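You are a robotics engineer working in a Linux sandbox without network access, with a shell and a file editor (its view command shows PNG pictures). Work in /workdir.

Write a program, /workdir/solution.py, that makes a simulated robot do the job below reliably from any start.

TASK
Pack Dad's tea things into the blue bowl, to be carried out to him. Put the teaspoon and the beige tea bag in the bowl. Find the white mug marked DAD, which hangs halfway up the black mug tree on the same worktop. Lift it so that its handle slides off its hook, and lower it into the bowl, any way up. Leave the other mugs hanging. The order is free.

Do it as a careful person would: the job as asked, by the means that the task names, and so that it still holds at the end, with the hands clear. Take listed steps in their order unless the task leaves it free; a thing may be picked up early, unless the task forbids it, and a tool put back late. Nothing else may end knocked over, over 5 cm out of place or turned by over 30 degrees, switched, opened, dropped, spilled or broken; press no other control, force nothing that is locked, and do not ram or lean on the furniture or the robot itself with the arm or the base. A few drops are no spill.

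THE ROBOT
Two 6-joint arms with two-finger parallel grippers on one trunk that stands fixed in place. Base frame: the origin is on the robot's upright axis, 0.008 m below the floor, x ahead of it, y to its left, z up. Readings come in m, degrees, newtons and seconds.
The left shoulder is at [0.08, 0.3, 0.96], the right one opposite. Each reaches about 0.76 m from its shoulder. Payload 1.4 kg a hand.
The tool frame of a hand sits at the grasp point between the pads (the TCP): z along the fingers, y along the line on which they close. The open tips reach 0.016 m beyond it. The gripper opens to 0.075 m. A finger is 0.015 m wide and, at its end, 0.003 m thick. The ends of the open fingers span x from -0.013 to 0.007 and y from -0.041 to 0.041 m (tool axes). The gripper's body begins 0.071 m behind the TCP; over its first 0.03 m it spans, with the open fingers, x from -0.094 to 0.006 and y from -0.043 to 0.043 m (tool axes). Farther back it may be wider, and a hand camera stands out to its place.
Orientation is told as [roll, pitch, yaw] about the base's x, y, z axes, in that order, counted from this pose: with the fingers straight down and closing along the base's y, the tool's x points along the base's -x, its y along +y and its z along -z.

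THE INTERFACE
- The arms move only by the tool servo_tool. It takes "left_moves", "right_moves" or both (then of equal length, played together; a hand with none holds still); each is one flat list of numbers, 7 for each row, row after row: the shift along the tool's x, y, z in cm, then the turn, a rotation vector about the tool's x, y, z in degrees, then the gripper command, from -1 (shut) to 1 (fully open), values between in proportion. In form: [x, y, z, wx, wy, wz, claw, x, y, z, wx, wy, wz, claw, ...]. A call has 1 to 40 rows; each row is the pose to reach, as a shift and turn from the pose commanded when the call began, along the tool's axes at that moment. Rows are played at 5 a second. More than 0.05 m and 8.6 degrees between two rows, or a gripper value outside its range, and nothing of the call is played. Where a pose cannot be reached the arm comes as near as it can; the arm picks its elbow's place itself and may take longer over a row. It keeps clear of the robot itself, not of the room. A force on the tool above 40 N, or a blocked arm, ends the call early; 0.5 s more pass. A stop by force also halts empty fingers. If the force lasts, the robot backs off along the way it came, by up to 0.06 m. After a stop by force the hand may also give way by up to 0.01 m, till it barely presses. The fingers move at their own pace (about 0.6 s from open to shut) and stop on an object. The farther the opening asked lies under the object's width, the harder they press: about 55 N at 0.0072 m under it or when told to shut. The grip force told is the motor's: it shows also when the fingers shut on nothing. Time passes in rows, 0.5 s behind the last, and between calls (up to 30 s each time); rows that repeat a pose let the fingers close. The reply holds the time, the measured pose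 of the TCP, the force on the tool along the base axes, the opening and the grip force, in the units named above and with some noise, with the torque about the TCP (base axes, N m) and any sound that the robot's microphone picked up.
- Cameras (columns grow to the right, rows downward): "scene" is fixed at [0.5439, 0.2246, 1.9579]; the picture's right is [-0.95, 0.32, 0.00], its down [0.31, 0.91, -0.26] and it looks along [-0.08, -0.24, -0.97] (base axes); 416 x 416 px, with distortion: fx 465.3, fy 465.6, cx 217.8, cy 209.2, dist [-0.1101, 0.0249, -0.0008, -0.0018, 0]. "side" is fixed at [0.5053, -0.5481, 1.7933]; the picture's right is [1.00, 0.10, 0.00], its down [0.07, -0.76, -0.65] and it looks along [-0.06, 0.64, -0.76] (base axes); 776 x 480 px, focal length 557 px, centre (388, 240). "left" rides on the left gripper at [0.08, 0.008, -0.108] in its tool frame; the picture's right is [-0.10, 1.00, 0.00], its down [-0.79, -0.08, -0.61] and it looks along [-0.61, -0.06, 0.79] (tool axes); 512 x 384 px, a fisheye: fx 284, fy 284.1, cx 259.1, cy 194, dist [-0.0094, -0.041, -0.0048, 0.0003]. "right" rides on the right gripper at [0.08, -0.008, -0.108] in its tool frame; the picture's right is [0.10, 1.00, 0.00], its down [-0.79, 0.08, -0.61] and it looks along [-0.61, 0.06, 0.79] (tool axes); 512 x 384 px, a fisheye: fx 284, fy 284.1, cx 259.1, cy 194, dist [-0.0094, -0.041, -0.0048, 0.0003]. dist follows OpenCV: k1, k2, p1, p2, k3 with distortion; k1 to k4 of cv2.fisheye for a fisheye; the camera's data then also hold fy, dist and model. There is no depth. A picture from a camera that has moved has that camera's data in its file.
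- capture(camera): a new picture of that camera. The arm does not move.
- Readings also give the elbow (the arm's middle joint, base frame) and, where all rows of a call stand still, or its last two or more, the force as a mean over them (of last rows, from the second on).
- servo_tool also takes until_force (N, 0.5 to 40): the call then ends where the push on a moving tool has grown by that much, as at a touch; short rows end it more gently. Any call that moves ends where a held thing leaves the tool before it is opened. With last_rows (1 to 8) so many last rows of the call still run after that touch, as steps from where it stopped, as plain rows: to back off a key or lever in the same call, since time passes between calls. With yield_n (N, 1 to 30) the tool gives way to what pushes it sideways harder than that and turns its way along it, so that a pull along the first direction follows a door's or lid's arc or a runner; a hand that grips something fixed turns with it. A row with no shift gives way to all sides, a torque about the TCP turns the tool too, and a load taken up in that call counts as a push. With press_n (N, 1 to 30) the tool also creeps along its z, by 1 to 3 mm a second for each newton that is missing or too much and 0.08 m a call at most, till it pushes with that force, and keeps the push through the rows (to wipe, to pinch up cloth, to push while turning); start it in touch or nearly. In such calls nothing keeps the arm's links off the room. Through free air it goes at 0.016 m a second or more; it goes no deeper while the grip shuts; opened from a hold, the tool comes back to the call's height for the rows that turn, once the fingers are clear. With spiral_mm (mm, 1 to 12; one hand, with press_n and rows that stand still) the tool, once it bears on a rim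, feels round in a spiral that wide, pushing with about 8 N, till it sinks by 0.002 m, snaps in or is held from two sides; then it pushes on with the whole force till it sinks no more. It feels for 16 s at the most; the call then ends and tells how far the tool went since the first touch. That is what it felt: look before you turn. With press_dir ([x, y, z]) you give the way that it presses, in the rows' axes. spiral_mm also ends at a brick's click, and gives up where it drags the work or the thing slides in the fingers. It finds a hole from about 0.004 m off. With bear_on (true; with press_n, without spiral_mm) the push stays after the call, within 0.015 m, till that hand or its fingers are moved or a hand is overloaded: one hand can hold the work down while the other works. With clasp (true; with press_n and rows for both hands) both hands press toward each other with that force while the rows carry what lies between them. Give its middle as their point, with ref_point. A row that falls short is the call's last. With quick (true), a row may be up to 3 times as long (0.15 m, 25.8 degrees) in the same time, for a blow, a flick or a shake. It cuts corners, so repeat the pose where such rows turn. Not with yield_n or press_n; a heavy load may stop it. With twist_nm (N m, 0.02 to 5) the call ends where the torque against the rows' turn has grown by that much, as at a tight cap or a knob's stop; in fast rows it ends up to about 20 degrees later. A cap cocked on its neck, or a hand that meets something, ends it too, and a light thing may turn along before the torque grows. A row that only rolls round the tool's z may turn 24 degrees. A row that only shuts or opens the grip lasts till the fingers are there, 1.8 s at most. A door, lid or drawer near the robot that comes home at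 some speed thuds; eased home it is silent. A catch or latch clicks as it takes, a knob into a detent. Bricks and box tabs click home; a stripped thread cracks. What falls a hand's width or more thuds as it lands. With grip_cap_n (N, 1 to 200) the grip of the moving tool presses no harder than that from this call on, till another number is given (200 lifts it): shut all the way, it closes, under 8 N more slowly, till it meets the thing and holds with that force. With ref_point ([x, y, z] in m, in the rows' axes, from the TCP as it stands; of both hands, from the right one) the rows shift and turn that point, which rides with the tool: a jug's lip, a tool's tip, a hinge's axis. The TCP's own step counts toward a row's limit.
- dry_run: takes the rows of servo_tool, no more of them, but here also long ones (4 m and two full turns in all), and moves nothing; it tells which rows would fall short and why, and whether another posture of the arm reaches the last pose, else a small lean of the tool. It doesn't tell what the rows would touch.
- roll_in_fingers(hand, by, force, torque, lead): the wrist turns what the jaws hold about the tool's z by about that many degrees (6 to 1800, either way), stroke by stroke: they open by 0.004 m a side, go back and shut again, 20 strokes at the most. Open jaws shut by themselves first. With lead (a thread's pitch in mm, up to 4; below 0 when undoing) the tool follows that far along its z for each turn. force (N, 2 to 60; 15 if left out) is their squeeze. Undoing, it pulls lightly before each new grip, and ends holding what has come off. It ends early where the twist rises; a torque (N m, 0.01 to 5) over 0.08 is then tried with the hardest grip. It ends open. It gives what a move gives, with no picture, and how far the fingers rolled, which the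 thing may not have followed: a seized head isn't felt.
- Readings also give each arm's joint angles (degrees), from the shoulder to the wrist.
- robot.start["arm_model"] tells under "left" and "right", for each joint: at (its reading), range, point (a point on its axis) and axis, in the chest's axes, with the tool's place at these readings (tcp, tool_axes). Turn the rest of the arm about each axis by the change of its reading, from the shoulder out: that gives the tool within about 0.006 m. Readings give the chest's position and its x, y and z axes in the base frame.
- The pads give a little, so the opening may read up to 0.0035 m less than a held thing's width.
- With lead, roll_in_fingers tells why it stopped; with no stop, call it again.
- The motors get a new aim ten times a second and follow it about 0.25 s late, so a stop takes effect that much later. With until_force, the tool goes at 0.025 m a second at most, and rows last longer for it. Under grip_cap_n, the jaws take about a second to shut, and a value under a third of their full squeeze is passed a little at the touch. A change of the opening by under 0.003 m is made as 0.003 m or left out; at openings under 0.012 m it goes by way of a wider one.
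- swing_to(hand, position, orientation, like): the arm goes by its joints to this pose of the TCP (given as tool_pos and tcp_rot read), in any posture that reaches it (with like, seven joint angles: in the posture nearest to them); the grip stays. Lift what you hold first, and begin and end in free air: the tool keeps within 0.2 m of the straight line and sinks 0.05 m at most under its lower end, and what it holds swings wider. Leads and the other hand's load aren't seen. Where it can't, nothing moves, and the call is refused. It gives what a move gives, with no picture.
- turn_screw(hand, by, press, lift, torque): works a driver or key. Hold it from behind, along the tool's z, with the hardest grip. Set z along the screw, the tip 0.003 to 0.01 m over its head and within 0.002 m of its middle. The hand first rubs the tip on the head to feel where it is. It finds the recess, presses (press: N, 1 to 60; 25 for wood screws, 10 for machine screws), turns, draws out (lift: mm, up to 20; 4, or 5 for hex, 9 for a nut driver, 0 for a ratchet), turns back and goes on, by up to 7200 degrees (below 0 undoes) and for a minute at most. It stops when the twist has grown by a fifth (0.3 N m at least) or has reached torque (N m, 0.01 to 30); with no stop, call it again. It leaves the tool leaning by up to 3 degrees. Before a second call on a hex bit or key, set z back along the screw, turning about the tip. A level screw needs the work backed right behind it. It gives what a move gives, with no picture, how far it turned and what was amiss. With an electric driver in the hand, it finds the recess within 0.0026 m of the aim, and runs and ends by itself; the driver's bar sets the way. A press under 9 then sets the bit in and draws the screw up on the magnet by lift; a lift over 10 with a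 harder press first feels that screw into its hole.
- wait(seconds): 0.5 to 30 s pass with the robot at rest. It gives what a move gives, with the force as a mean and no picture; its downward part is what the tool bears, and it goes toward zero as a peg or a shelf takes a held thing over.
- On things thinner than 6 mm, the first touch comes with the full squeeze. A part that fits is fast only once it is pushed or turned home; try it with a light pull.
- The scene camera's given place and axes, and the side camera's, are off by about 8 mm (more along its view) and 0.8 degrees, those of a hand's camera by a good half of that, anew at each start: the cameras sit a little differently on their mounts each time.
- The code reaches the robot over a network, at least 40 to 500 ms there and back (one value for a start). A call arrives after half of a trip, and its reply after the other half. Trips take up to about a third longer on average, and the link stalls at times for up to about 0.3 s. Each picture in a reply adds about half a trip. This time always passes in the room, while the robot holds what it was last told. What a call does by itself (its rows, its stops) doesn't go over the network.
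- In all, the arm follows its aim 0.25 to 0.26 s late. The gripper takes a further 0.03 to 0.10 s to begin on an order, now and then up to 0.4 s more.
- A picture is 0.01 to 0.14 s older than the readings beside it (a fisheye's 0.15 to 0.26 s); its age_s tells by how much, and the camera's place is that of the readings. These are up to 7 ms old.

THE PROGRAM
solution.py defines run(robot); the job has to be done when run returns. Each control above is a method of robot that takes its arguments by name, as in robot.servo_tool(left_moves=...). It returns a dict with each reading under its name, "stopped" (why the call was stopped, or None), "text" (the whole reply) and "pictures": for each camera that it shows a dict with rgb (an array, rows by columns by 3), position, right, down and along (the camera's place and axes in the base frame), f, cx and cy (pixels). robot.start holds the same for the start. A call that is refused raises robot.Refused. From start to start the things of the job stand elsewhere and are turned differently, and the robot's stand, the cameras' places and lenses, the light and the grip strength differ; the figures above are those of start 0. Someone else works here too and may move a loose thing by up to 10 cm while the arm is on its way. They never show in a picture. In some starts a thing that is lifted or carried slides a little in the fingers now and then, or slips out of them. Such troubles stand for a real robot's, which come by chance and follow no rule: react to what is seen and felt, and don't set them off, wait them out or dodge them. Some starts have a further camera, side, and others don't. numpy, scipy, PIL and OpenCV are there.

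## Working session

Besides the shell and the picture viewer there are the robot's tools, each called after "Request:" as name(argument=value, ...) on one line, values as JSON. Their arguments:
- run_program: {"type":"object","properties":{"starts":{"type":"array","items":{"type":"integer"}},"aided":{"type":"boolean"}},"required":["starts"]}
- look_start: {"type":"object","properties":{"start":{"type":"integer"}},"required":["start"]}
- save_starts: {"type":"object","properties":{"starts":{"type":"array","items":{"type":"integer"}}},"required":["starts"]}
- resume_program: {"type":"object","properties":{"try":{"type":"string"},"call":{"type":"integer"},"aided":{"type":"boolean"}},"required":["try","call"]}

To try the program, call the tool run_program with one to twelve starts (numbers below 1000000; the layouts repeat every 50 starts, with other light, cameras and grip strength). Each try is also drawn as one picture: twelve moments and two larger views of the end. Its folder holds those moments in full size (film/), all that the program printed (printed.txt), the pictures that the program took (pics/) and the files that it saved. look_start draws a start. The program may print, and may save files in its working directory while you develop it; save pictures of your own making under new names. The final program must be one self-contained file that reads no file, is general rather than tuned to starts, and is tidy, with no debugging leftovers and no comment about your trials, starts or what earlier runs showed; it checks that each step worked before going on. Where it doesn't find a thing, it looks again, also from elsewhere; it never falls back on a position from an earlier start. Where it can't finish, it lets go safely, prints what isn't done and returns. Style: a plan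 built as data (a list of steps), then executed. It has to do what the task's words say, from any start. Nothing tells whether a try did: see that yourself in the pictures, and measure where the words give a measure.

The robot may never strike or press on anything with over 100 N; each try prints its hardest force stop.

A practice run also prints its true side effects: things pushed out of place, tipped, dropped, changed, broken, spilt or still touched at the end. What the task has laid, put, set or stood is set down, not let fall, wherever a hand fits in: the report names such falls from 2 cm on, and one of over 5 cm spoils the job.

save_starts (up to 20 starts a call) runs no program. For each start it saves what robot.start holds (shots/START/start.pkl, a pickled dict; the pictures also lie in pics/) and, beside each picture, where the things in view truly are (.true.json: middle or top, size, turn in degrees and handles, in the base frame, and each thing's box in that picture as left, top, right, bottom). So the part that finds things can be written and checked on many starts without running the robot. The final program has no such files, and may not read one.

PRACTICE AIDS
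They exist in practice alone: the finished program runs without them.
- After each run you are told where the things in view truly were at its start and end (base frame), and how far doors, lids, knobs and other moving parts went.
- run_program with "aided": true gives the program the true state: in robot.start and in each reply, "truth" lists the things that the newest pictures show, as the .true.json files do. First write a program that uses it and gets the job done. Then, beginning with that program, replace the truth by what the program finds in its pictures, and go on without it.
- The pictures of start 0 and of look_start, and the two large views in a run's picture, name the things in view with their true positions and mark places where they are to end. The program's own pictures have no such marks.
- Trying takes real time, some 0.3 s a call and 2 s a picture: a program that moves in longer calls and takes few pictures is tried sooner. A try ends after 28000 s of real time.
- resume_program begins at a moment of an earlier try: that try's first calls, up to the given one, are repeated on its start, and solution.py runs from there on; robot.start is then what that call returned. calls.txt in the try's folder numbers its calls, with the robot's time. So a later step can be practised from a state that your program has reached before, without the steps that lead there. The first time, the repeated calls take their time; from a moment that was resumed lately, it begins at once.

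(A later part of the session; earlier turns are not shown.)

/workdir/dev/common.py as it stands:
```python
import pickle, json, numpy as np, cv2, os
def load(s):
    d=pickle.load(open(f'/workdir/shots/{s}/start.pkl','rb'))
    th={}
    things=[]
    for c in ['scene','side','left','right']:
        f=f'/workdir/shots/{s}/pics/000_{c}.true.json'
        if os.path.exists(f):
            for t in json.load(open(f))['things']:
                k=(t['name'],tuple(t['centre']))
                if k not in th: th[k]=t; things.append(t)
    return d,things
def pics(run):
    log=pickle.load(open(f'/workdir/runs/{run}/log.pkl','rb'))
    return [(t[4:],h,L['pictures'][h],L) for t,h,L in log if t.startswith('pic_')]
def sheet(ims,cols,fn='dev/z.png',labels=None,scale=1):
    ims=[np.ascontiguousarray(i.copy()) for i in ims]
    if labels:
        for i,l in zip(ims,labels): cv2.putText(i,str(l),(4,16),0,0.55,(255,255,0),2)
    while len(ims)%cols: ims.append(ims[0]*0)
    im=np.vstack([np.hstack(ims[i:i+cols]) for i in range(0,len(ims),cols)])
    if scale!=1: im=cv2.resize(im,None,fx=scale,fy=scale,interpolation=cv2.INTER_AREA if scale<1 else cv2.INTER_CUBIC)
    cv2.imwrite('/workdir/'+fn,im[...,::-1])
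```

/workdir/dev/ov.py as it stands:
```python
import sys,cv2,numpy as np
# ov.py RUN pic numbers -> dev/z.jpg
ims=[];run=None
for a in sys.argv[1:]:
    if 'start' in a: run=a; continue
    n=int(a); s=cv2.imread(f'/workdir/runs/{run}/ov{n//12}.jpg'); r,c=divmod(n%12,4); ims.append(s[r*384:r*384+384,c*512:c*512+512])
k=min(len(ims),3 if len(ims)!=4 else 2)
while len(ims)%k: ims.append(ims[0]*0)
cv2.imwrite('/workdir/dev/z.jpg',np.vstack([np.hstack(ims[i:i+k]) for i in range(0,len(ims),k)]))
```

View /workdir/dev/z.jpg

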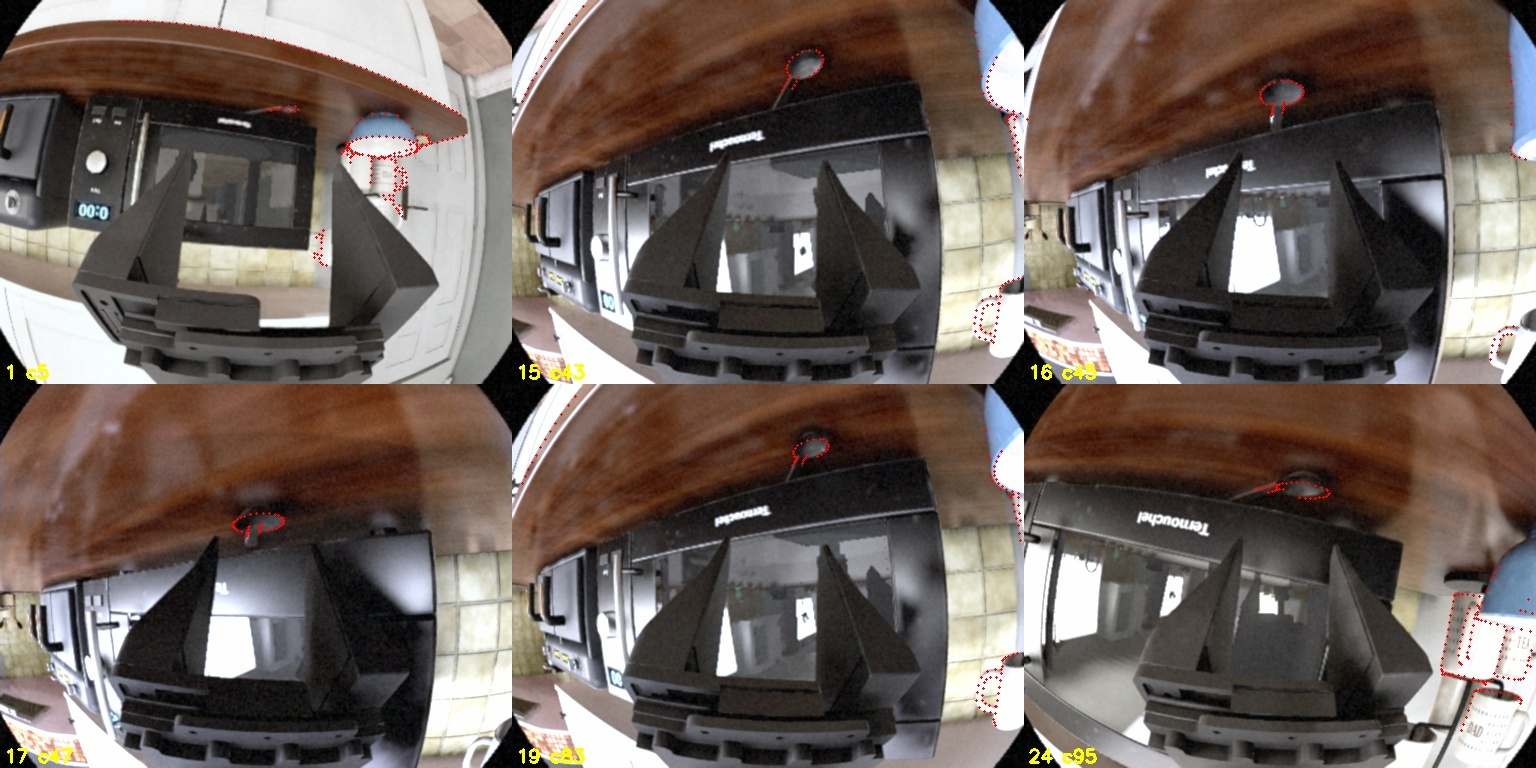

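```bash
cd /workdir && cat src/b_shapes.py src/e_world.py
```

```text
# ------------------------------------------------------------------------------------ shapes
# An outline is an array (n, 3, 3): for each sample its point, its tangent and the mix of red,
# green and blue that is greater on the inner side of the edge than on the outer. A smaller mix
# asks for a stronger edge.

LIGHTER, DARKER = np.full(3, 1 / 3), np.full(3, -1 / 3)
REDDER, BLUER, BEIGER, GREYER = np.array([(1.0, 0, 0), (-1.5, 0, 1.4), (0.7, 0.7, -0.7), (-0.8, 0.3, 1.0)])

# The bowl stands on its origin.
BOWL_OUTSIDE = lathe([(0.042, 0.003), (0.057, 0.015), (0.066, 0.03), (0.071, 0.045), (0.0755, 0.06)])
BOWL_RIM = lathe([(0.072, 0.06)])
BOWL_WALL = np.array([(0, 0.006), (0.034, 0.006), (0.046, 0.0105), (0.055, 0.0165),
                      (0.064, 0.0305), (0.069, 0.0455), (0.0735, 0.0585)])
BOWL_RADIUS, BOWL_HEIGHT = 0.072, 0.061

# The tea bag and the spoon lie on their origins; the spoon's head is at +x.
BAG_HALF = 0.027
BAG = np.vstack([block((-a, a), (-b, b), (0.001, 0.0065))
                 for a, b in ((BAG_HALF, BAG_HALF - 0.002), (BAG_HALF - 0.002, BAG_HALF))])
SPOON_HEAD = lathe([(1, 0)], 24) * (0.0209, 0.013, 0) + (0.0442, 0, 0.0065)
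SPOON_HANDLE = np.vstack([block([-0.065], (-0.0057, 0.0057), [0.001]), block([0.03], (-0.0033, 0.0033), [0.001])])
SPOON_SPINE = np.array([(-0.062, 0, 0), (0.044, 0, 0), (0.063, 0, 0.004)])

# A mug's origin is the middle of its mouth; its bottom is at +z and its handle at +x.
MUG_RADIUS, MUG_HEIGHT, HANDLE_RADIUS = 0.0405, 0.092, 0.005
MUG_BODY = lathe([(MUG_RADIUS, 0), (0.038, 0.088), (0.0368, 0.0908), (0.034, MUG_HEIGHT)])
MUG_HANDLE = np.array([(0.039, 0, 0.017), (0.058, 0, 0.016), (0.0675, 0, 0.021), (0.0715, 0, 0.028),
                       (0.0715, 0, 0.053), (0.0685, 0, 0.0615), (0.06, 0, 0.0685), (0.039, 0, 0.073)])
MUG_MIDDLE = np.array([0, 0, MUG_HEIGHT / 2])

# The mug tree: where a mug hangs on each of its hooks.
HOOKS = [about(Z, bearing) @ shift((0.06, 0, height)) for bearing, height in
         ((165, 0.145), (30, 0.145), (110, 0.03), (230, 0.03), (290, 0.23))]
HALFWAY_HOOKS = (0, 1)

# The furniture, from the worktop's front left corner: x leads inward, y to the left.
WORKTOP = (0, -1.5, -0.038), (0.65, 0, 0)
FURNITURE = [((0.02, -1.5, -0.9), (0.65, 0, -0.038)),          # cabinet
             ((0.175, -0.82, 0), (0.65, -0.295, 0.285)),       # microwave
             ((0.13, -0.76, 0.03), (0.18, -0.61, 0.26)),       # its handle and dial
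             ((0.27, -1.5, 0.47), (0.65, 0.05, 0.62))]         # lower part of the wall cupboard

# A finger's edge as the hand camera sees it, in tool axes with y counted from the pad.
FINGER_EDGE = np.array([(0.0067, 0.0202, -0.045), (0.0067, 0.0162, -0.035), (0.0067, 0.0095, -0.02),
                        (0.0067, 0.0045, 0), (0.0067, 0.002, 0.016), (0.002, 0, 0.016),
                        (-0.0068, 0, 0.012), (-0.0174, 0, 0), (-0.033, 0, -0.024)])
FULL_OPENING = 0.075


def trace(path, eye, colour):
    """An outline along a path, sampled evenly as seen from the eye."""
    steps = length(np.diff(path, axis=0)) / length((path[1:] + path[:-1]) / 2 - eye)
    run = np.r_[0, np.cumsum(steps)]
    at = np.arange(0.5, np.clip(run[-1] / 0.012, 16, 110) // 1)
    at *= run[-1] / len(at)
    i = np.searchsorted(run, at) - 1
    edge = path[i + 1] - path[i]
    points = path[i] + edge * ((at - run[i]) / steps[i])[:, None]
    return np.stack([points, unit(edge), np.broadcast_to(colour, points.shape)], 1)


def rim_of(corners, eye):
    """The closed path that bounds a convex body as seen from the eye."""
    rays = corners - eye
    ahead = unit(unit(rays).mean(0))
    right = unit(np.cross(ahead, (0.3, 0.5, 0.81)))
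    flat = np.c_[rays @ right, rays @ np.cross(ahead, right)] / np.maximum(rays @ ahead, 1e-3)[:, None]
    order = cv2.convexHull(1000 * flat.astype(np.float32), returnPoints=False)[:, 0]
    return corners[np.r_[order, order[0]]]


def silhouette(corners, eye, colour=LIGHTER):
    return trace(rim_of(corners, eye), eye, colour)


def moved(pose, outline):
    return np.stack([place(pose, outline[:, 0]), outline[:, 1] @ pose[:3, :3].T, outline[:, 2]], 1)


def unhidden(outline, eye, distance):
    """The part of an outline that the thing itself does not hide."""
    probes = outline[:, :1] + unit(eye - outline[:, :1]) * np.r_[0.004:0.22:0.008][:, None]
    return outline[distance(probes).min(1) > -0.0015]


def bowl_outline(eye):
    """The blue outside and, from high enough, the edge of the white inside."""
    outside = silhouette(BOWL_OUTSIDE, eye, BLUER)
    if unit(eye - BOWL_HEIGHT * Z)[2] < 0.15:
        return outside[outside[:, 0, 2] > 0.02]
    return np.vstack([silhouette(BOWL_RIM, eye, REDDER), outside[::2]])


def bag_outline(eye):
    return silhouette(BAG, eye, BEIGER)


def spoon_outline(eye):
    head, handle = silhouette(SPOON_HEAD, eye, GREYER), silhouette(SPOON_HANDLE, eye, GREYER)
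    return np.vstack([head[head[:, 0, 0] > 0.026], handle[handle[:, 0, 0] < 0.02]])


def mug_outline(eye):
    parts = [silhouette(MUG_BODY, eye)]
    for sign in (1, -1):
        side = trace(MUG_HANDLE[::sign], eye, LIGHTER)
        side[:, 0] += HANDLE_RADIUS * unit(np.cross(side[:, 1], side[:, 0] - eye))
        parts.append(side)
    return unhidden(np.vstack(parts), eye, mug_distance)


def tree_outline(eye, hooks):
    mugs = np.vstack([moved(hook, mug_outline(place(inv(hook), eye)[0])) for hook in hooks])
    return unhidden(mugs, eye, lambda points: tree_distance(points, hooks))


def room_outline(eye):
    """The worktop's front and left edges; from beyond an edge its lower side bounds the wood."""
    front = np.linspace((0, -0.7, 0), (0, -0.01, 0), 24) + Z * WORKTOP[0][2] * (eye[0] < 0)
    left = np.linspace((0.01, 0, 0), (0.35, 0, 0), 12) + Z * WORKTOP[0][2] * (eye[1] > 0)
    return np.vstack([trace(front, eye, DARKER / 3), trace(left, eye, DARKER / 3)])


def fingers_outline(eye):
    edge = FINGER_EDGE + Y * FULL_OPENING / 2
    return np.vstack([trace(edge[::-1], eye, DARKER), trace(edge * (1, -1, 1), eye, DARKER)])


def bowl_distance(points):
    return to_path(radial(points), BOWL_WALL) - 0.003


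def bag_distance(points):
    return to_box(points, BAG.min(0), BAG.max(0))


def spoon_distance(points):
    return to_path(points, SPOON_SPINE) - 0.003


def mug_distance(points):
    body = to_cylinder(points, MUG_RADIUS, 0, MUG_HEIGHT) + 0.0025 * np.clip(points[..., 2] / MUG_HEIGHT, 0, 1)
    near = body < 0.08
    body[near] = np.minimum(body[near], to_path(points[near], MUG_HANDLE) - HANDLE_RADIUS)
    return body


def tree_distance(points, hooks):
    nearest = to_cylinder(points, 0.14, 0, 0.42)
    near = nearest < 0.06
    close = points[near]
    parts = [to_cylinder(close, 0.075, 0, 0.008), to_cylinder(close, 0.006, 0, 0.42),
             to_cylinder(close, 0.025, 0.37, 0.42)]
    nearest[near] = np.min(parts + [mug_distance(place(inv(hook), close)) for hook in hooks], 0)
    return nearest


def room_distance(points):
    return np.min([to_box(points, *box) for box in FURNITURE], 0)


def worktop_distance(points):
    return to_box(points, *WORKTOP)


# ------------------------------------------------------------------------ the model of the room

# support: how much of the outline must lie on edges to follow a thing; proof: what it takes to find it anew.
Thing = namedtuple("Thing", "outline distance support proof height")
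FLAT = ("tea bag", "teaspoon")
NOMINAL_WORKTOP = 0.91
JOINT_ERRORS = np.diag(np.array([1.2, 2, 2.5, 2.5, 3, 3.5]) ** 2)
ARM_PLAY = spread(0.0015, 0.3)
FIXED_CAMERA_ERROR = spread((0.008, 0.008, 0.014), 0.8)
ON_WORKTOP = spread((0.02, 0.02, 0.0004), (0.3, 0.3, 12))
IN_BOWL = spread((0.012, 0.012, 0.006), 12)
SHAPE_ERROR = spread(0.0005, 0.5)


def anywhere(poses):
    return np.ones(poses.shape[:-2])


class World:
    """A Kalman filter over the things' poses and the errors of arms and cameras."""

    def __init__(self, start):
        self.hooks = list(HOOKS)
        self.things = {
            "bowl": Thing(bowl_outline, bowl_distance, 0.5, 0.22, BOWL_HEIGHT),
            "tree": Thing(lambda eye: tree_outline(eye, self.hooks), lambda points: tree_distance(points, self.hooks),
                          0.4, 0.1, 0.18),
            "room": Thing(room_outline, room_distance, 0.5, 0.15, 0),
            "mug": Thing(mug_outline, mug_distance, 0.45, 0.35, MUG_RADIUS),
            "tea bag": Thing(bag_outline, bag_distance, 0.7, 0.5, 0.005),
            "teaspoon": Thing(spoon_outline, spoon_distance, 0.6, 0.58, 0.004)}
        names = [*self.things, "worktop", "scene", "side", *SIDES, *(side + " play" for side in SIDES)]
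        self.slot = {name: np.arange(6) + 6 * i for i, name in enumerate(names)}
        self.x, self.cov = np.zeros(6 * len(names)), np.zeros((6 * len(names),) * 2)
        self.bearer = {}        # what each known thing rests on: the worktop, a hand or the bowl
        self.anchor = {}        # its pose there
        self.reading, self.width, self.told_mount, self.mount, self.last_look = {}, {}, {}, {}, {}
        self.note(start)
        self.loosen("worktop", spread((0, 0, 0.012), 0))
        self.loosen("scene", FIXED_CAMERA_ERROR)
        self.loosen("side", FIXED_CAMERA_ERROR)
        for side in SIDES:
            self.loosen(side, JOINT_ERRORS)
            self.loosen(side + " play", ARM_PLAY)
            self.calibrate(side, View(side, start["pictures"][side]))

    # The state

    def note(self, reply):
        for side in SIDES:
            self.reading[side], self.width[side] = read_tool(reply, side), reply[f"{side}_width"]

    def loosen(self, name, covariance, keep=1.0):
        """Add doubt about a part of the state, after fading what was known by the factor keep."""
        i = self.slot[name]
        self.x[i] *= keep
        self.cov[i] *= keep
        self.cov[:, i] *= keep
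        self.cov[np.ix_(i, i)] += covariance

    def put(self, name, pose, covariance, bearer="worktop"):
        self.bearer[name] = bearer
        self.anchor[name] = inv(self.pose(bearer)) @ pose
        self.loosen(name, covariance, keep=0)

    def forget(self, name):
        self.bearer.pop(name, None)
        self.anchor.pop(name, None)

    def borne_by(self, bearer):
        return [name for name in self.bearer if self.bearer[name] == bearer]

    def part(self, name, x=None):
        return (self.x if x is None else x)[..., self.slot[name]]

    def height(self):
        return NOMINAL_WORKTOP + self.part("worktop")[2]

    def pose(self, name, x=None):
        if name in SIDES:
            return self.tool(name, x)
        offset = twist(self.part(name, x))
        return offset if name == "worktop" else self.pose(self.bearer[name], x) @ self.anchor[name] @ offset

    def joints(self, side, x=None):
        return joints_for(side, self.reading[side]) + self.part(side, x)

    def tool(self, side, x=None):
        """Where the tool truly is."""
        return links(side, self.joints(side, x))[-1] @ twist(self.part(side + " play", x))

    def eye(self, view, x=None):
        if view.camera in SIDES:
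            return self.tool(view.camera, x) @ self.mount[view.camera]
        return view.told @ twist(self.part(view.camera, x))

    def linearise(self, measure, x):
        values = measure(np.vstack([x, x + 1e-5 * np.eye(len(x))]))
        return values[0], (values[1:] - values[0]).T / 1e-5

    def update(self, misfit):
        """Take in a measurement; misfit(x) is its error in standard deviations."""
        x = self.x
        for _ in range(3):
            error, slopes = self.linearise(misfit, x)
            gain = self.cov @ slopes.T @ inv(slopes @ self.cov @ slopes.T + np.eye(len(error)))
            x = self.x - gain @ (error + slopes @ (self.x - x))
        cov = self.cov - gain @ slopes @ self.cov
        self.x, self.cov = x, (cov + cov.T) / 2

    def calibrate(self, side, view):
        """Find how a camera sits on its hand from the outlines of the open fingers."""
        tool = self.reading[side]
        mount = self.told_mount[side] = inv(tool) @ view.told
        outline = moved(inv(mount), fingers_outline(origin(mount)))
        match = view.refine(lambda pose: (outline, np.ones(len(outline), bool)), np.eye(4),
                            spread(0.004, 0.4), reaches=(16, 10, 6, 3, 2))
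        self.mount[side] = mount @ inv(match.pose)
        self.last_look[side] = tool
        self.update(lambda x: (origin(self.tool(side, x)) - origin(tool)) / 0.008)

    # Distances

    def distance(self, points, skip=()):
        """From points to the nearest thing, piece of furniture or arm that is not named in skip."""
        nearest = np.full(points.shape[:-1], 1.0)
        for name in self.anchor.keys() - set(skip):
            nearest = np.minimum(nearest, self.things[name].distance(place(inv(self.pose(name)), points)))
        if "room" in self.anchor and "worktop" not in skip:
            nearest = np.minimum(nearest, worktop_distance(place(inv(self.pose("room")), points)))
        for side in SIDES.keys() - set(skip):
            frames = links(side, self.joints(side))
            spine = np.array([origin(f) for f in (*frames[:4], frames[4] @ shift((-0.03, 0, -0.05)))])
            nearest = np.minimum(nearest, to_path(points, spine) - 0.055)
        return nearest

    def in_sight(self, eye, points, skip):
        """Whether nothing lies between each point and the eye."""
        steps = np.r_[0.003:0.12:0.004, 0.12:0.75:0.015]
        rays = eye - points
        probes = points[:, None] + unit(rays)[:, None] * np.minimum(steps, length(rays)[:, None])[..., None]
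        below = ["worktop"] if eye[2] > self.height() else []
        return self.distance(probes, {*FLAT, *below, *skip}).min(1) > -0.001

    # Seeing

    def view(self, camera, picture):
        view = View(camera, picture)
        if camera in SIDES:
            view.cover_hand(inv(self.mount[camera]), self.width[camera])
            tool = self.reading[camera] = view.told @ inv(self.told_mount[camera])
            travel = untwist(inv(self.last_look[camera]) @ tool)
            keep = 0.95 * np.exp(-length(travel[:3]) / 0.15 - length(travel[3:]) / 40)
            self.loosen(camera + " play", (1 - keep**2) * ARM_PLAY, keep)
            self.last_look[camera] = tool
        return view

    def outliner(self, view, name):
        """A function from a thing's pose before the camera to its outline and what shows of it."""
        thing, eye = self.things[name], self.eye(view)

        def outline_at(pose):
            outline = thing.outline(origin(inv(pose)))
            points = place(eye @ pose, outline[:, 0])
            shown = view.shows(place(pose, outline[:, 0]))
            shown[shown] = self.in_sight(origin(eye), points[shown], (name, view.camera))
            return outline, shown
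        return outline_at

    def expect(self, view, name):
        """A thing's pose before the camera, and its covariance."""
        pose = inv(self.eye(view)) @ self.pose(name)
        _, slopes = self.linearise(lambda x: untwist(inv(self.eye(view, x) @ pose) @ self.pose(name, x)), self.x)
        return pose, slopes @ self.cov @ slopes.T + SHAPE_ERROR

    def absorb(self, view, name, match):
        values, vectors = np.linalg.eigh(match.information @ inv(np.eye(6) + SHAPE_ERROR @ match.information))
        root = vectors * np.sqrt(np.maximum(values, 0))
        self.update(lambda x: untwist(inv(self.eye(view, x) @ match.pose) @ self.pose(name, x)) @ root)

    def track(self, view, name):
        """Look for a thing where it should be: True if seen, False if gone, None if in doubt."""
        pose, doubt = self.expect(view, name)
        if name in FLAT and unit(origin(inv(pose)))[2] < 0.17:      # edge-on
            return None
        nudge = spread((0.004, 0.004, 0), (0, 0, 3 * (name != "room")))
        match = view.match(self.outliner(view, name), pose, 2 * doubt + nudge)
        if match.support < self.things[name].support or match.share < 0.25:
            return False if match.share > 0.5 and match.support < 0.7 * self.things[name].support else None
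        jump = untwist(inv(pose) @ match.pose)
        if jump @ match.information @ np.linalg.solve(np.eye(6) + doubt @ match.information, jump) > 30:
            if match.support < 0.65 or match.share < 0.5:
                return None
            self.loosen(name, 9 * nudge)
        self.absorb(view, name, match)
        return True

    def sweep(self, view, name, postures, centre, radius, allowed):
        """The likeliest poses for a thing in one of the postures, from the picture laid flat."""
        cell, margin = 0.002, 0.45 if name == "room" else 0.2
        inner, border = int(radius / cell), int(margin / cell)
        ticks = np.arange(-inner - border, inner + border + 1) * cell
        level = np.r_[centre[:2], self.height() + self.things[name].height]
        eye = self.eye(view)
        plane = place(inv(eye), level + np.stack([*np.meshgrid(ticks, ticks), np.zeros((len(ticks),) * 2)], -1))
        steep = length(plane) < 4 * (eye[2, 3] - level[2])
        colour = self.things[name].outline(Z)[0, 2]
        field = edge_field(sample(view.image, view.pixels(plane)), colour, 1.2) * (view.shows(plane) & steep)[..., None]
        size = 2 * inner + 1
        coarse = np.linspace(-radius, radius, size // 5)
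        spots = np.stack([*np.meshgrid(coarse, coarse), np.zeros((len(coarse),) * 2)], -1)
        peaks = []
        for posture in postures:
            pose = shift((*centre[:2], self.height())) @ posture
            outline = sketch(moved(pose, self.things[name].outline(place(inv(pose), origin(eye))[0])))
            rays = np.stack([outline[:, 0], outline[:, 0] + 1e-3 * outline[:, 1]]) - origin(eye)
            flat = (origin(eye) + rays * ((level[2] - eye[2, 3]) / rays[..., 2:]) - level)[..., :2]
            inward = unit(flat[1] - flat[0])[:, ::-1] * (1, -1)
            merit = np.zeros((size, size), np.float32)
            for (column, row), way in zip(np.round(flat[0] / cell).astype(int) + border, inward.astype(np.float32)):
                if 0 <= min(row, column) and max(row, column) <= 2 * border:
                    patch = field[row:row + size, column:column + size]
                    merit += patch[..., 0] * way[0] + patch[..., 1] * way[1]
            merit *= cv2.resize(allowed(shift(spots) @ pose).astype(np.uint8), merit.shape,
                                interpolation=cv2.INTER_NEAREST)
            for _ in range(3):
                _, top, _, spot = cv2.minMaxLoc(merit)
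                if top > 0.12 * len(outline):
                    peaks.append((top / len(outline), shift((*(np.array(spot) - inner) * cell, 0)) @ pose))
                cv2.circle(merit, spot, 12, 0, -1)
        return [pose for _, pose in sorted(peaks, key=lambda peak: -peak[0])[:6]]

    def search(self, view, name, postures, centre, radius, allowed=anywhere, doubt=ON_WORKTOP, bearer="worktop"):
        """Look for a thing all over an area, and take it into the model if it is there."""
        before = self.bearer.copy(), self.anchor.copy(), self.x.copy(), self.cov.copy()
        found = []
        for pose in self.sweep(view, name, postures, centre, radius, allowed):
            self.put(name, pose, doubt / 9)
            match = view.refine(self.outliner(view, name), *self.expect(view, name), reaches=(5, 3, 2))
            proof = match.support**2 * match.share
            if match.support >= self.things[name].support and proof > self.things[name].proof:
                found.append((proof, pose, match))
        self.bearer, self.anchor, self.x, self.cov = before
        if found:
            _, pose, match = max(found, key=lambda entry: entry[0])
            self.put(name, pose, doubt, bearer)
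            self.absorb(view, name, match)
        return bool(found)
```

```bash
cd /workdir && cat dev/lib.py dev/u17.py dev/par; cat src/a_geometry.py; ls runs | sed 's/.*start//' | awk '{print $1%50}' | sort -n | uniq | tr '\n' ' '
```

```text
import sys,glob,time,pickle,os
sys.path.insert(0,'/workdir/dev')
from common import *
exec(''.join(open(f).read() for f in sorted(glob.glob('/workdir/src/[a-y]_*.py'))))
np.set_printoptions(precision=4,suppress=True,linewidth=200)
def overlay(w,view,names=None,z=2):
    im=(np.clip(view.image,0,1.1)**.7/1.07*255).astype('uint8'); im=cv2.resize(im,None,fx=z,fy=z,interpolation=cv2.INTER_CUBIC)
    for n in names or list(w.anchor):
        pose=inv(w.eye(view))@w.pose(n); o,s=w.outliner(view,n)(pose)
        for q in view.pixels(place(pose,o[s,0])): cv2.circle(im,tuple(int(round(z*c+(z-1)/2)) for c in q),1,(255,0,0),-1)
    return im
def get(T,n): return next((t for t in T if t['name']==n),None)
def yaw(P): return np.degrees(np.arctan2(P[1,0],P[0,0]))
def truth_world(s):
    st,T=load(s); w=World(st); v=w.view('scene',st['pictures']['scene']); anyw=lambda P:np.ones(P.shape[:-2],bool)
    w.search(v,'bowl',[np.eye(4)],np.array([.55,0]),.4,anyw); b=origin(w.pose('bowl'))
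    def al(P):
        c=np.einsum('...ji,...j->...i',P[...,:3,:3],b-origin(P)); return (c[...,0]>.03)&(c[...,0]<.25)&(c[...,1]<-.03)&(c[...,1]>-.45)
    w.search(v,'room',about(Z,np.arange(-60,61,3.)),b+[-.05,.15,0],.3,al)
    tb=get(T,'cereal bowl'); z=tb['foot_top_z'][0]; R=shift(np.r_[(tb['centre']-b)[:2],z-b[2]])@w.pose('room'); w.x[:]=0; w.x[w.slot['worktop'][2]]=z-NOMINAL_WORKTOP; tiny=spread(1e-3,.1)
    w.put('room',R,tiny)
    for n,k in(('bowl','cereal bowl'),('tea bag',)*2,('teaspoon',)*2):
        t=get(T,k); w.put(n,shift([*t['centre'][:2],z])@about(Z,t['yaw']*(n!='bowl')),tiny)
    m=[t for t in T if t['name']=='mug' and abs(t['centre'][2]-z-.191)<.01 and abs(t['yaw'])>100][0]
    M=shift(m['centre'])@about(Z,m['yaw'])@shift((-.0185,0,-.046)); w.put('mug',M,tiny); w.put('tree',M@inv(HOOKS[0]),tiny); w.hooks.pop(0)
    return w
def desc(side,T):
    z=T[:3,2]; return f"{side[0].upper()} tilt {np.degrees(np.arccos(-z[2])):3.0f} lean {np.degrees(np.arcsin(T[2,1])):3.0f} q {joints_for(side,T).round().astype(int).tolist()}"
def revive(run,call):
    st,log=pickle.load(open(f'/workdir/runs/{run}/log.pkl','rb')); s=pickle.load(open(f'/workdir/runs/{run}/states.pkl','rb'))[call]
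    w=World(st); w.x[:]=0; w.cov*=0.01; w.mount=s['mount']; w.width=dict(s['width']); w.x[w.slot['worktop'][2]]=s['poses']['bowl'][2,3]-NOMINAL_WORKTOP
    for h in SIDES: w.reading[h]=s['poses'][h]
    for n in ('room','bowl','tree','mug','tea bag','teaspoon'):
        if n in s['bearer']: w.put(n,s['poses'][n],spread(.001,.5),s['bearer'][n])
    if 'mug' in s['bearer']: w.hooks.pop(0)
    k,kw,L=log[call-1]; c=kw['camera']; v=View(c,L['pictures'][c])
    if c in SIDES: v.cover_hand(inv(w.mount[c]),w.width[c])
    else: v.told=s['eye']
    return w,v,L
from lib import *
for s in sys.argv[1:]:
    w=truth_world(int(s)); t=time.time(); name='tea bag'; side,g=choose_grip(w,name,[]); P,c=choose_placing(w,side,name,g.hold,g.width); Q=inv(w.pose('bowl'))@P@g.hold
    print(s,side[0],f"op{g.opening*1000:.0f} t{np.degrees(np.arccos(-g.at[2,2])):.0f} r{length(Q[:2,3])*1000:.0f} z{Q[2,3]*1000:.0f} {time.time()-t:.0f}s")
#!/bin/bash
export OMP_NUM_THREADS=1 OPENBLAS_NUM_THREADS=1
(python3 "$@" $(seq 0 2 49) > /tmp/a.txt &  python3 "$@" $(seq 1 2 49) > /tmp/b.txt; wait); sort -n /tmp/a.txt /tmp/b.txt
"""Pack the tea bag, the teaspoon and the mug marked DAD into the blue bowl.

Things are found by fitting their outlines to the pictures. One Kalman filter holds their poses
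together with the height of the worktop and the errors of the arms' joints and of the cameras.
Grips, placings and paths are chosen by reach and by clearance in that model of the room.

Poses are 4 x 4 matrices in the base frame, lengths are in metres and angles in degrees.
"""
from collections import namedtuple
from itertools import product

import cv2
import numpy as np
from scipy.spatial.transform import Rotation

X, Y, Z = np.eye(3)
inv = np.linalg.inv


class Setback(Exception):
    """A step did not work out; it may be tried again."""


# ---------------------------------------------------------------------------------- geometry

def length(v):
    return np.sqrt(np.einsum("...i,...i", v, v))


def unit(v):
    return v / (length(v)[..., None] + 1e-12)


def shift(p):
    p = np.asarray(p, float)
    pose = np.tile(np.eye(4), p.shape[:-1] + (1, 1))
    pose[..., :3, 3] = p
    return pose


def along(axis, distance):
    return shift(np.multiply.outer(distance, axis))


def twist(m):
    """The pose for a shift m[:3] and a rotation vector m[3:]."""
    pose = shift(m[..., :3])
    turn = Rotation.from_rotvec(m[..., 3:].reshape(-1, 3), degrees=True)
    pose[..., :3, :3] = turn.as_matrix().reshape(m.shape[:-1] + (3, 3))
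    return pose


def untwist(pose):
    turn = Rotation.from_matrix(pose[..., :3, :3].reshape(-1, 3, 3)).as_rotvec(degrees=True)
    return np.concatenate([pose[..., :3, 3], turn.reshape(pose.shape[:-2] + (3,))], -1)


def about(axis, angle):
    return twist(np.multiply.outer(angle, np.r_[0, 0, 0, axis]))


def place(pose, points):
    """Points (n, 3) carried by a pose, or by each of many poses."""
    return points @ np.swapaxes(pose[..., :3, :3], -1, -2) + pose[..., None, :3, 3]


def origin(pose):
    return pose[..., :3, 3]


def between(start, end, count):
    """Poses on the straight way from one pose to another."""
    return start @ twist(np.linspace(0, 1, count)[:, None] * untwist(inv(start) @ end))


def apart(a, b):
    """The distance and the angle between poses."""
    m = untwist(inv(a) @ b)
    return length(m[..., :3]), length(m[..., 3:])


def combinations(*values):
    return [v.ravel() for v in np.meshgrid(*values, indexing="ij")]


def spread(metres, degrees):
    """The covariance of a pose, from the deviations along and about its axes."""
    return np.diag(np.r_[np.broadcast_to(metres, 3), np.broadcast_to(degrees, 3)] ** 2.0)


def lathe(profile, count=40):
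    a = np.linspace(0, 2 * np.pi, count, endpoint=False)
    return np.vstack([np.c_[r * np.cos(a), r * np.sin(a), np.full(count, z)] for r, z in profile])


def block(xs, ys, zs):
    return np.transpose(combinations(xs, ys, zs)).astype(float)


def to_box(points, low, high):
    d = np.maximum(low - points, points - high)
    return length(np.maximum(d, 0)) + np.minimum(d.max(-1), 0)


def to_path(points, path):
    nearest = np.inf
    for a, b in zip(path[:-1], path[1:]):
        t = np.clip((points - a) @ (b - a) / ((b - a) @ (b - a)), 0, 1)
        nearest = np.minimum(nearest, length(points - a - t[..., None] * (b - a)))
    return nearest


def radial(points):
    return np.stack([length(points[..., :2]), points[..., 2]], -1)


def to_cylinder(points, radius, low, high):
    return to_box(radial(points), (-radius, low), (radius, high))


def heading(pose):
    return np.degrees(np.arctan2(pose[..., 1, 0], pose[..., 0, 0]))


def levelled(pose):
    return shift(origin(pose)) @ about(Z, heading(pose))


0 1 2 3 4 5 6 7 8 9 10 11 12 13 14 15 17 18 20 21 22 23 24 27 29 30 31 33 34 36 38 41 43 45 49 
```

```bash
cd /workdir/dev && cat ends.py; python3 ends.py 022
```

```text
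# ends.py RUNPREFIX.. : crops of the last film frame + last hand pic around the bowl
import sys,glob,pickle,cv2,numpy as np
ims=[]
for d in sorted(sum([glob.glob(f'/workdir/runs/{a}*') for a in sys.argv[1:]],[])):
    f=cv2.imread(d+'/film.png'); big=f[600:,:640]
    g=(big[...,1].astype(int)-big[...,0]>100)&(big[...,1].astype(int)-big[...,2]>100)
    ys,xs=np.nonzero(g); last=cv2.imread(sorted(glob.glob(d+'/film/*.png'))[-1]); H,W=last.shape[:2]
    k=400/H; x0=(640-W*k)/2
    cx,cy=((xs.min()+6-x0)/k,np.median(ys[xs<xs.min()+3])/k) if len(xs) else (W/2,H/2)
    r=50; c=cv2.getRectSubPix(last,(2*r,2*r),(float(cx),float(cy))); c=cv2.resize(c,(300,300),interpolation=cv2.INTER_CUBIC)
    c=(255*(c/255.)**.7).astype('uint8'); cv2.putText(c,d.split('/')[-1],(3,14),0,.5,(0,255,255),1); ims.append(c)
while len(ims)%4: ims.append(ims[0]*0)
cv2.imwrite('/workdir/dev/z.jpg',np.vstack([np.hstack(ims[i:i+4]) for i in range(0,len(ims),4)]))
```

View /workdir/dev/z.jpg

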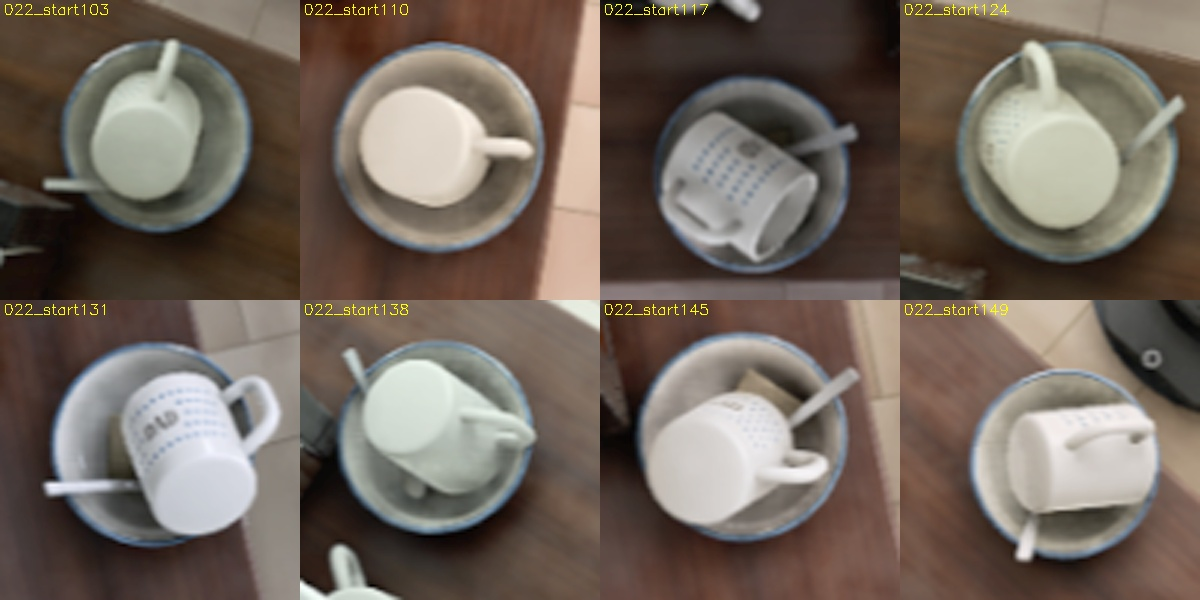

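```bash
cd /workdir && sed -n '/> set_down teaspoon/,/> read_mugs/p;/> carry mug/,$p' runs/022_start131/detail.txt | cut -c1-150; echo; sed -n '/> take teaspoon/,/> read_mugs/p' runs/022_start117/detail.txt | cut -c1-150
```

```text
> set_down teaspoon
     c64 r n15 at [0.571 0.08  0.071] miss [2 0 3] 0.5 b [ 0.1 -0.3  0.1] F [-2 -4 -2] w 0.0059 g 31
     c65 r n2 at [0.573 0.079 0.073] miss [0 1 1] 0.2 b [ 0.1 -0.3  0.1] F [-4 -4 -1] w 0.0059 g 31
  pic21 c66 right bowl+0.85/0.8 tree.0.35/0.4 room+1.00/0.3 |  dad [0.72 0.  ]
     c67 r n8 at [0.576 0.082 0.055] miss [-2 -1 -5] 1.0 b [ 0.1 -0.4  0.1] F [1 2 1] w 0.0062 g 31
     c68 r n1 at [0.576 0.082 0.055] miss [0 0 0] 0.0 b [ 0.2 -0.   0.3] F [0 0 1] w 0.0242 g 0
     c69 r n10 at [0.537 0.082 0.113] miss [0 0 1] 0.2 b [ 0.2 -0.   0.3] F [1 1 0] w 0.0242 g 0
> confirm teaspoon
     c70 r n23 at [ 0.264 -0.245  0.205] miss [ 2  0 -1] 0.3 b [ 0.1 -0.2  0.3] F [0 1 2] w 0.0242 g 0
  pic22 c71 scene bowl+0.97/1.0 tree+0.87/0.9 room+1.00/0.8 spoon+0.86/1.0 |  dad [0.72 0.  ]
  pic23 c72 scene bowl+0.93/1.0 tree+0.87/0.9 room+0.98/0.8 spoon+0.89/1.0 |  dad [0.72 0.  ]
> read_mugs mug
> carry mug
  pic31 c90 scene bowl+0.95/1.0 tree+0.81/0.8 room+0.95/0.6 mug+0.85/0.8 spoon+0.93/1.0 |  
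     c91 l n26 at [0.513 0.026 0.15 ] miss [-1  1  1] 0.2 b [-0.1  0.1 -0.2] F [ 0  1 -3] w 0.0102 g 60
  pic32 c92 left bowl+0.80/0.8 room+1.00/0.3 mug+0.49/0.5 spoonX0.21/0.6 |  
> set_down mug
     c93 l n3 at [0.512 0.024 0.148] miss [-1  0 -1] 0.1 b [-0.1  0.1 -0.2] F [-4  5 -6] w 0.0102 g 60
     c94 l n9 at [0.51  0.023 0.11 ] miss [ 1  1 -3] 0.2 b [-0.3  0.5 -0.5] F [ 5 -5  1] w 0.0102 g 60
     c95 l n2 at [0.512 0.025 0.109] miss [-1 -1 -2] 0.7 b [-0.2  0.8 -0.7] F [ 4 -4  3] w 0.0102 g 60
  pic33 c96 left bowl+0.61/0.8 tree.0.42/0.2 room+0.78/0.3 mug+0.55/0.5 |  
     c97 l n2 at [0.512 0.024 0.109] miss [-1  0 -3] 0.8 b [-0.1  0.6 -0.4] F [ 3 -5  1] w 0.0102 g 60
     c98 l n2 at [0.512 0.025 0.109] miss [-1 -1 -6] 1.1 b [-0.1  0.6 -0.4] F [ 4 -4  1] w 0.0102 g 60
     c99 l n2 at [0.512 0.025 0.108] miss [-1 -1 -8] 1.4 b [-0.1  0.6 -0.4] F [ 4 -4  1] w 0.0102 g 60
     c100 l n2 at [0.512 0.025 0.108] miss [ -1  -1 -11] 1.7 b [-0.1  0.6 -0.4] F [ 3 -4  2] w 0.0102 g 60
     c101 l n2 at [0.513 0.025 0.107] miss [ -1  -1 -13] 2.1 b [-0.1  0.6 -0.4] F [ 3 -4  2] w 0.0102 g 60
     c102 l n8 at [0.512 0.026 0.107] miss [ 1 -1  0] 0.2 b [0. 0. 0.] F [ 0  0 -1] w 0.0102 g 60
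     c103 l n1 at [0.512 0.026 0.107] miss [0 0 0] 0.0 b [0. 0. 0.] F [1 0 1] w 0.0282 g 0
     c104 l n10 at [0.481 0.017 0.168] miss [-1  0  1] 0.3 b [0. 0. 0.] F [-3  6 -3] w 0.0282 g 0
> confirm mug
     c105 l n19 at [0.263 0.245 0.205] miss [2 0 0] 0.6 b [-0.2  0.3 -0.2] F [ 1 -2  3] w 0.0282 g 0
  pic34 c106 scene bowl+0.68/1.0 tree+0.83/0.8 room+0.98/0.8 mug+0.97/1.0 spoon+1.00/0.5 |  
  pic35 c107 scene bowl+0.81/0.8 tree+0.83/0.8 room+0.98/0.8 mug+0.97/1.0 spoon+1.00/0.5 |  
> withdraw None
Not done: the mug lies outside the bowl again

> take teaspoon
     c85 r n1 at [0.574 0.02  0.014] miss [0 0 0] 0.0 b [-0.3  0.8 -0.6] F [-2 -2  2] w 0.0211 g 31
     c86 r n8 at [0.562 0.001 0.057] miss [-1 -1  1] 0.4 b [-0.3  0.8 -0.6] F [ 0  1 -1] w 0.0211 g 31
  pic24 c87 right bowl+0.90/0.6 tree.0.47/0.2 room+0.59/0.3 spoon+0.72/0.7 |  dad [0. 0.]
> carry teaspoon
  pic25 c88 scene bowl+0.82/1.0 tree+0.86/0.8 room+0.98/0.7 |  dad [0. 0.]
     c90 r n34 at [ 0.545 -0.001  0.128] miss [ 1 -1  2] 0.6 b [-0.1  0.2 -0. ] F [3 2 1] w 0.0211 g 31
  pic26 c91 right bowl.1.00/0.2 tree+0.54/0.6 spoon+0.76/0.7 |  dad [0. 0.]
  pic27 c92 scene bowl+0.77/1.0 tree+0.85/0.8 room+0.98/0.7 spoon+0.79/0.8 |  dad [0. 0.]
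     c94 r n56 at [0.521 0.001 0.131] miss [ 1 -1  0] 0.5 b [-0.1  0.1 -0. ] F [8 4 3] w 0.0211 g 31
  pic28 c95 right bowl+0.72/0.7 tree+0.72/0.4 room+0.81/0.4 spoon+0.70/0.7 |  dad [0.86 0.  ]
> set_down teaspoon
     c96 r n14 at [0.481 0.147 0.09 ] miss [ 3 -1  0] 0.7 b [-0.1  0.1 -0. ] F [6 4 1] w 0.0211 g 30
     c97 r n2 at [0.482 0.145 0.09 ] miss [1 0 0] 0.6 b [-0.1  0.1 -0. ] F [4 5 1] w 0.0211 g 31
  pic29 c98 right bowl+0.88/0.6 tree.0.50/0.3 room+0.72/0.4 spoon+0.72/0.8 |  dad [0.86 0.  ]
     c99 r n8 at [0.483 0.148 0.067] miss [ 1 -1  0] 0.4 b [-0.2  0.6 -0.7] F [6 6 0] w 0.0207 g 30
     c100 r n1 at [0.484 0.149 0.07 ] miss [0 0 0] 0.0 b [-0.3  0.8 -0.8] F [4 4 1] w 0.0389 g 0
     c101 r n10 at [0.473 0.122 0.137] miss [-1  0 -2] 0.5 b [-0.3  0.8 -0.8] F [-4 -2 -5] w 0.0389 g 0
> confirm teaspoon
     c103 r n41 at [ 0.266 -0.246  0.202] miss [-1  1 -4] 1.1 b [-0.1  0.3 -0.3] F [0 2 2] w 0.0389 g 0
  pic30 c104 scene bowl+0.70/1.0 tree+0.85/0.8 room+0.99/0.9 spoon+1.00/1.0 |  dad [0.86 0.  ]
  pic31 c105 scene bowl+0.70/1.0 tree+0.84/0.8 room+0.99/0.9 spoon+1.00/1.0 |  dad [0.86 0.  ]
> read_mugs mug
```

```bash
cd /workdir/dev && python3 ov.py 022_start131 30 32 33 && cp z.jpg z1.jpg && python3 ov.py 022_start117 28 29 31 && python3 -c "
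import cv2,numpy as np
cv2.imwrite('z.jpg',np.vstack([cv2.imread('z1.jpg'),cv2.imread('z.jpg')]))"
```

```text
(no output)
```

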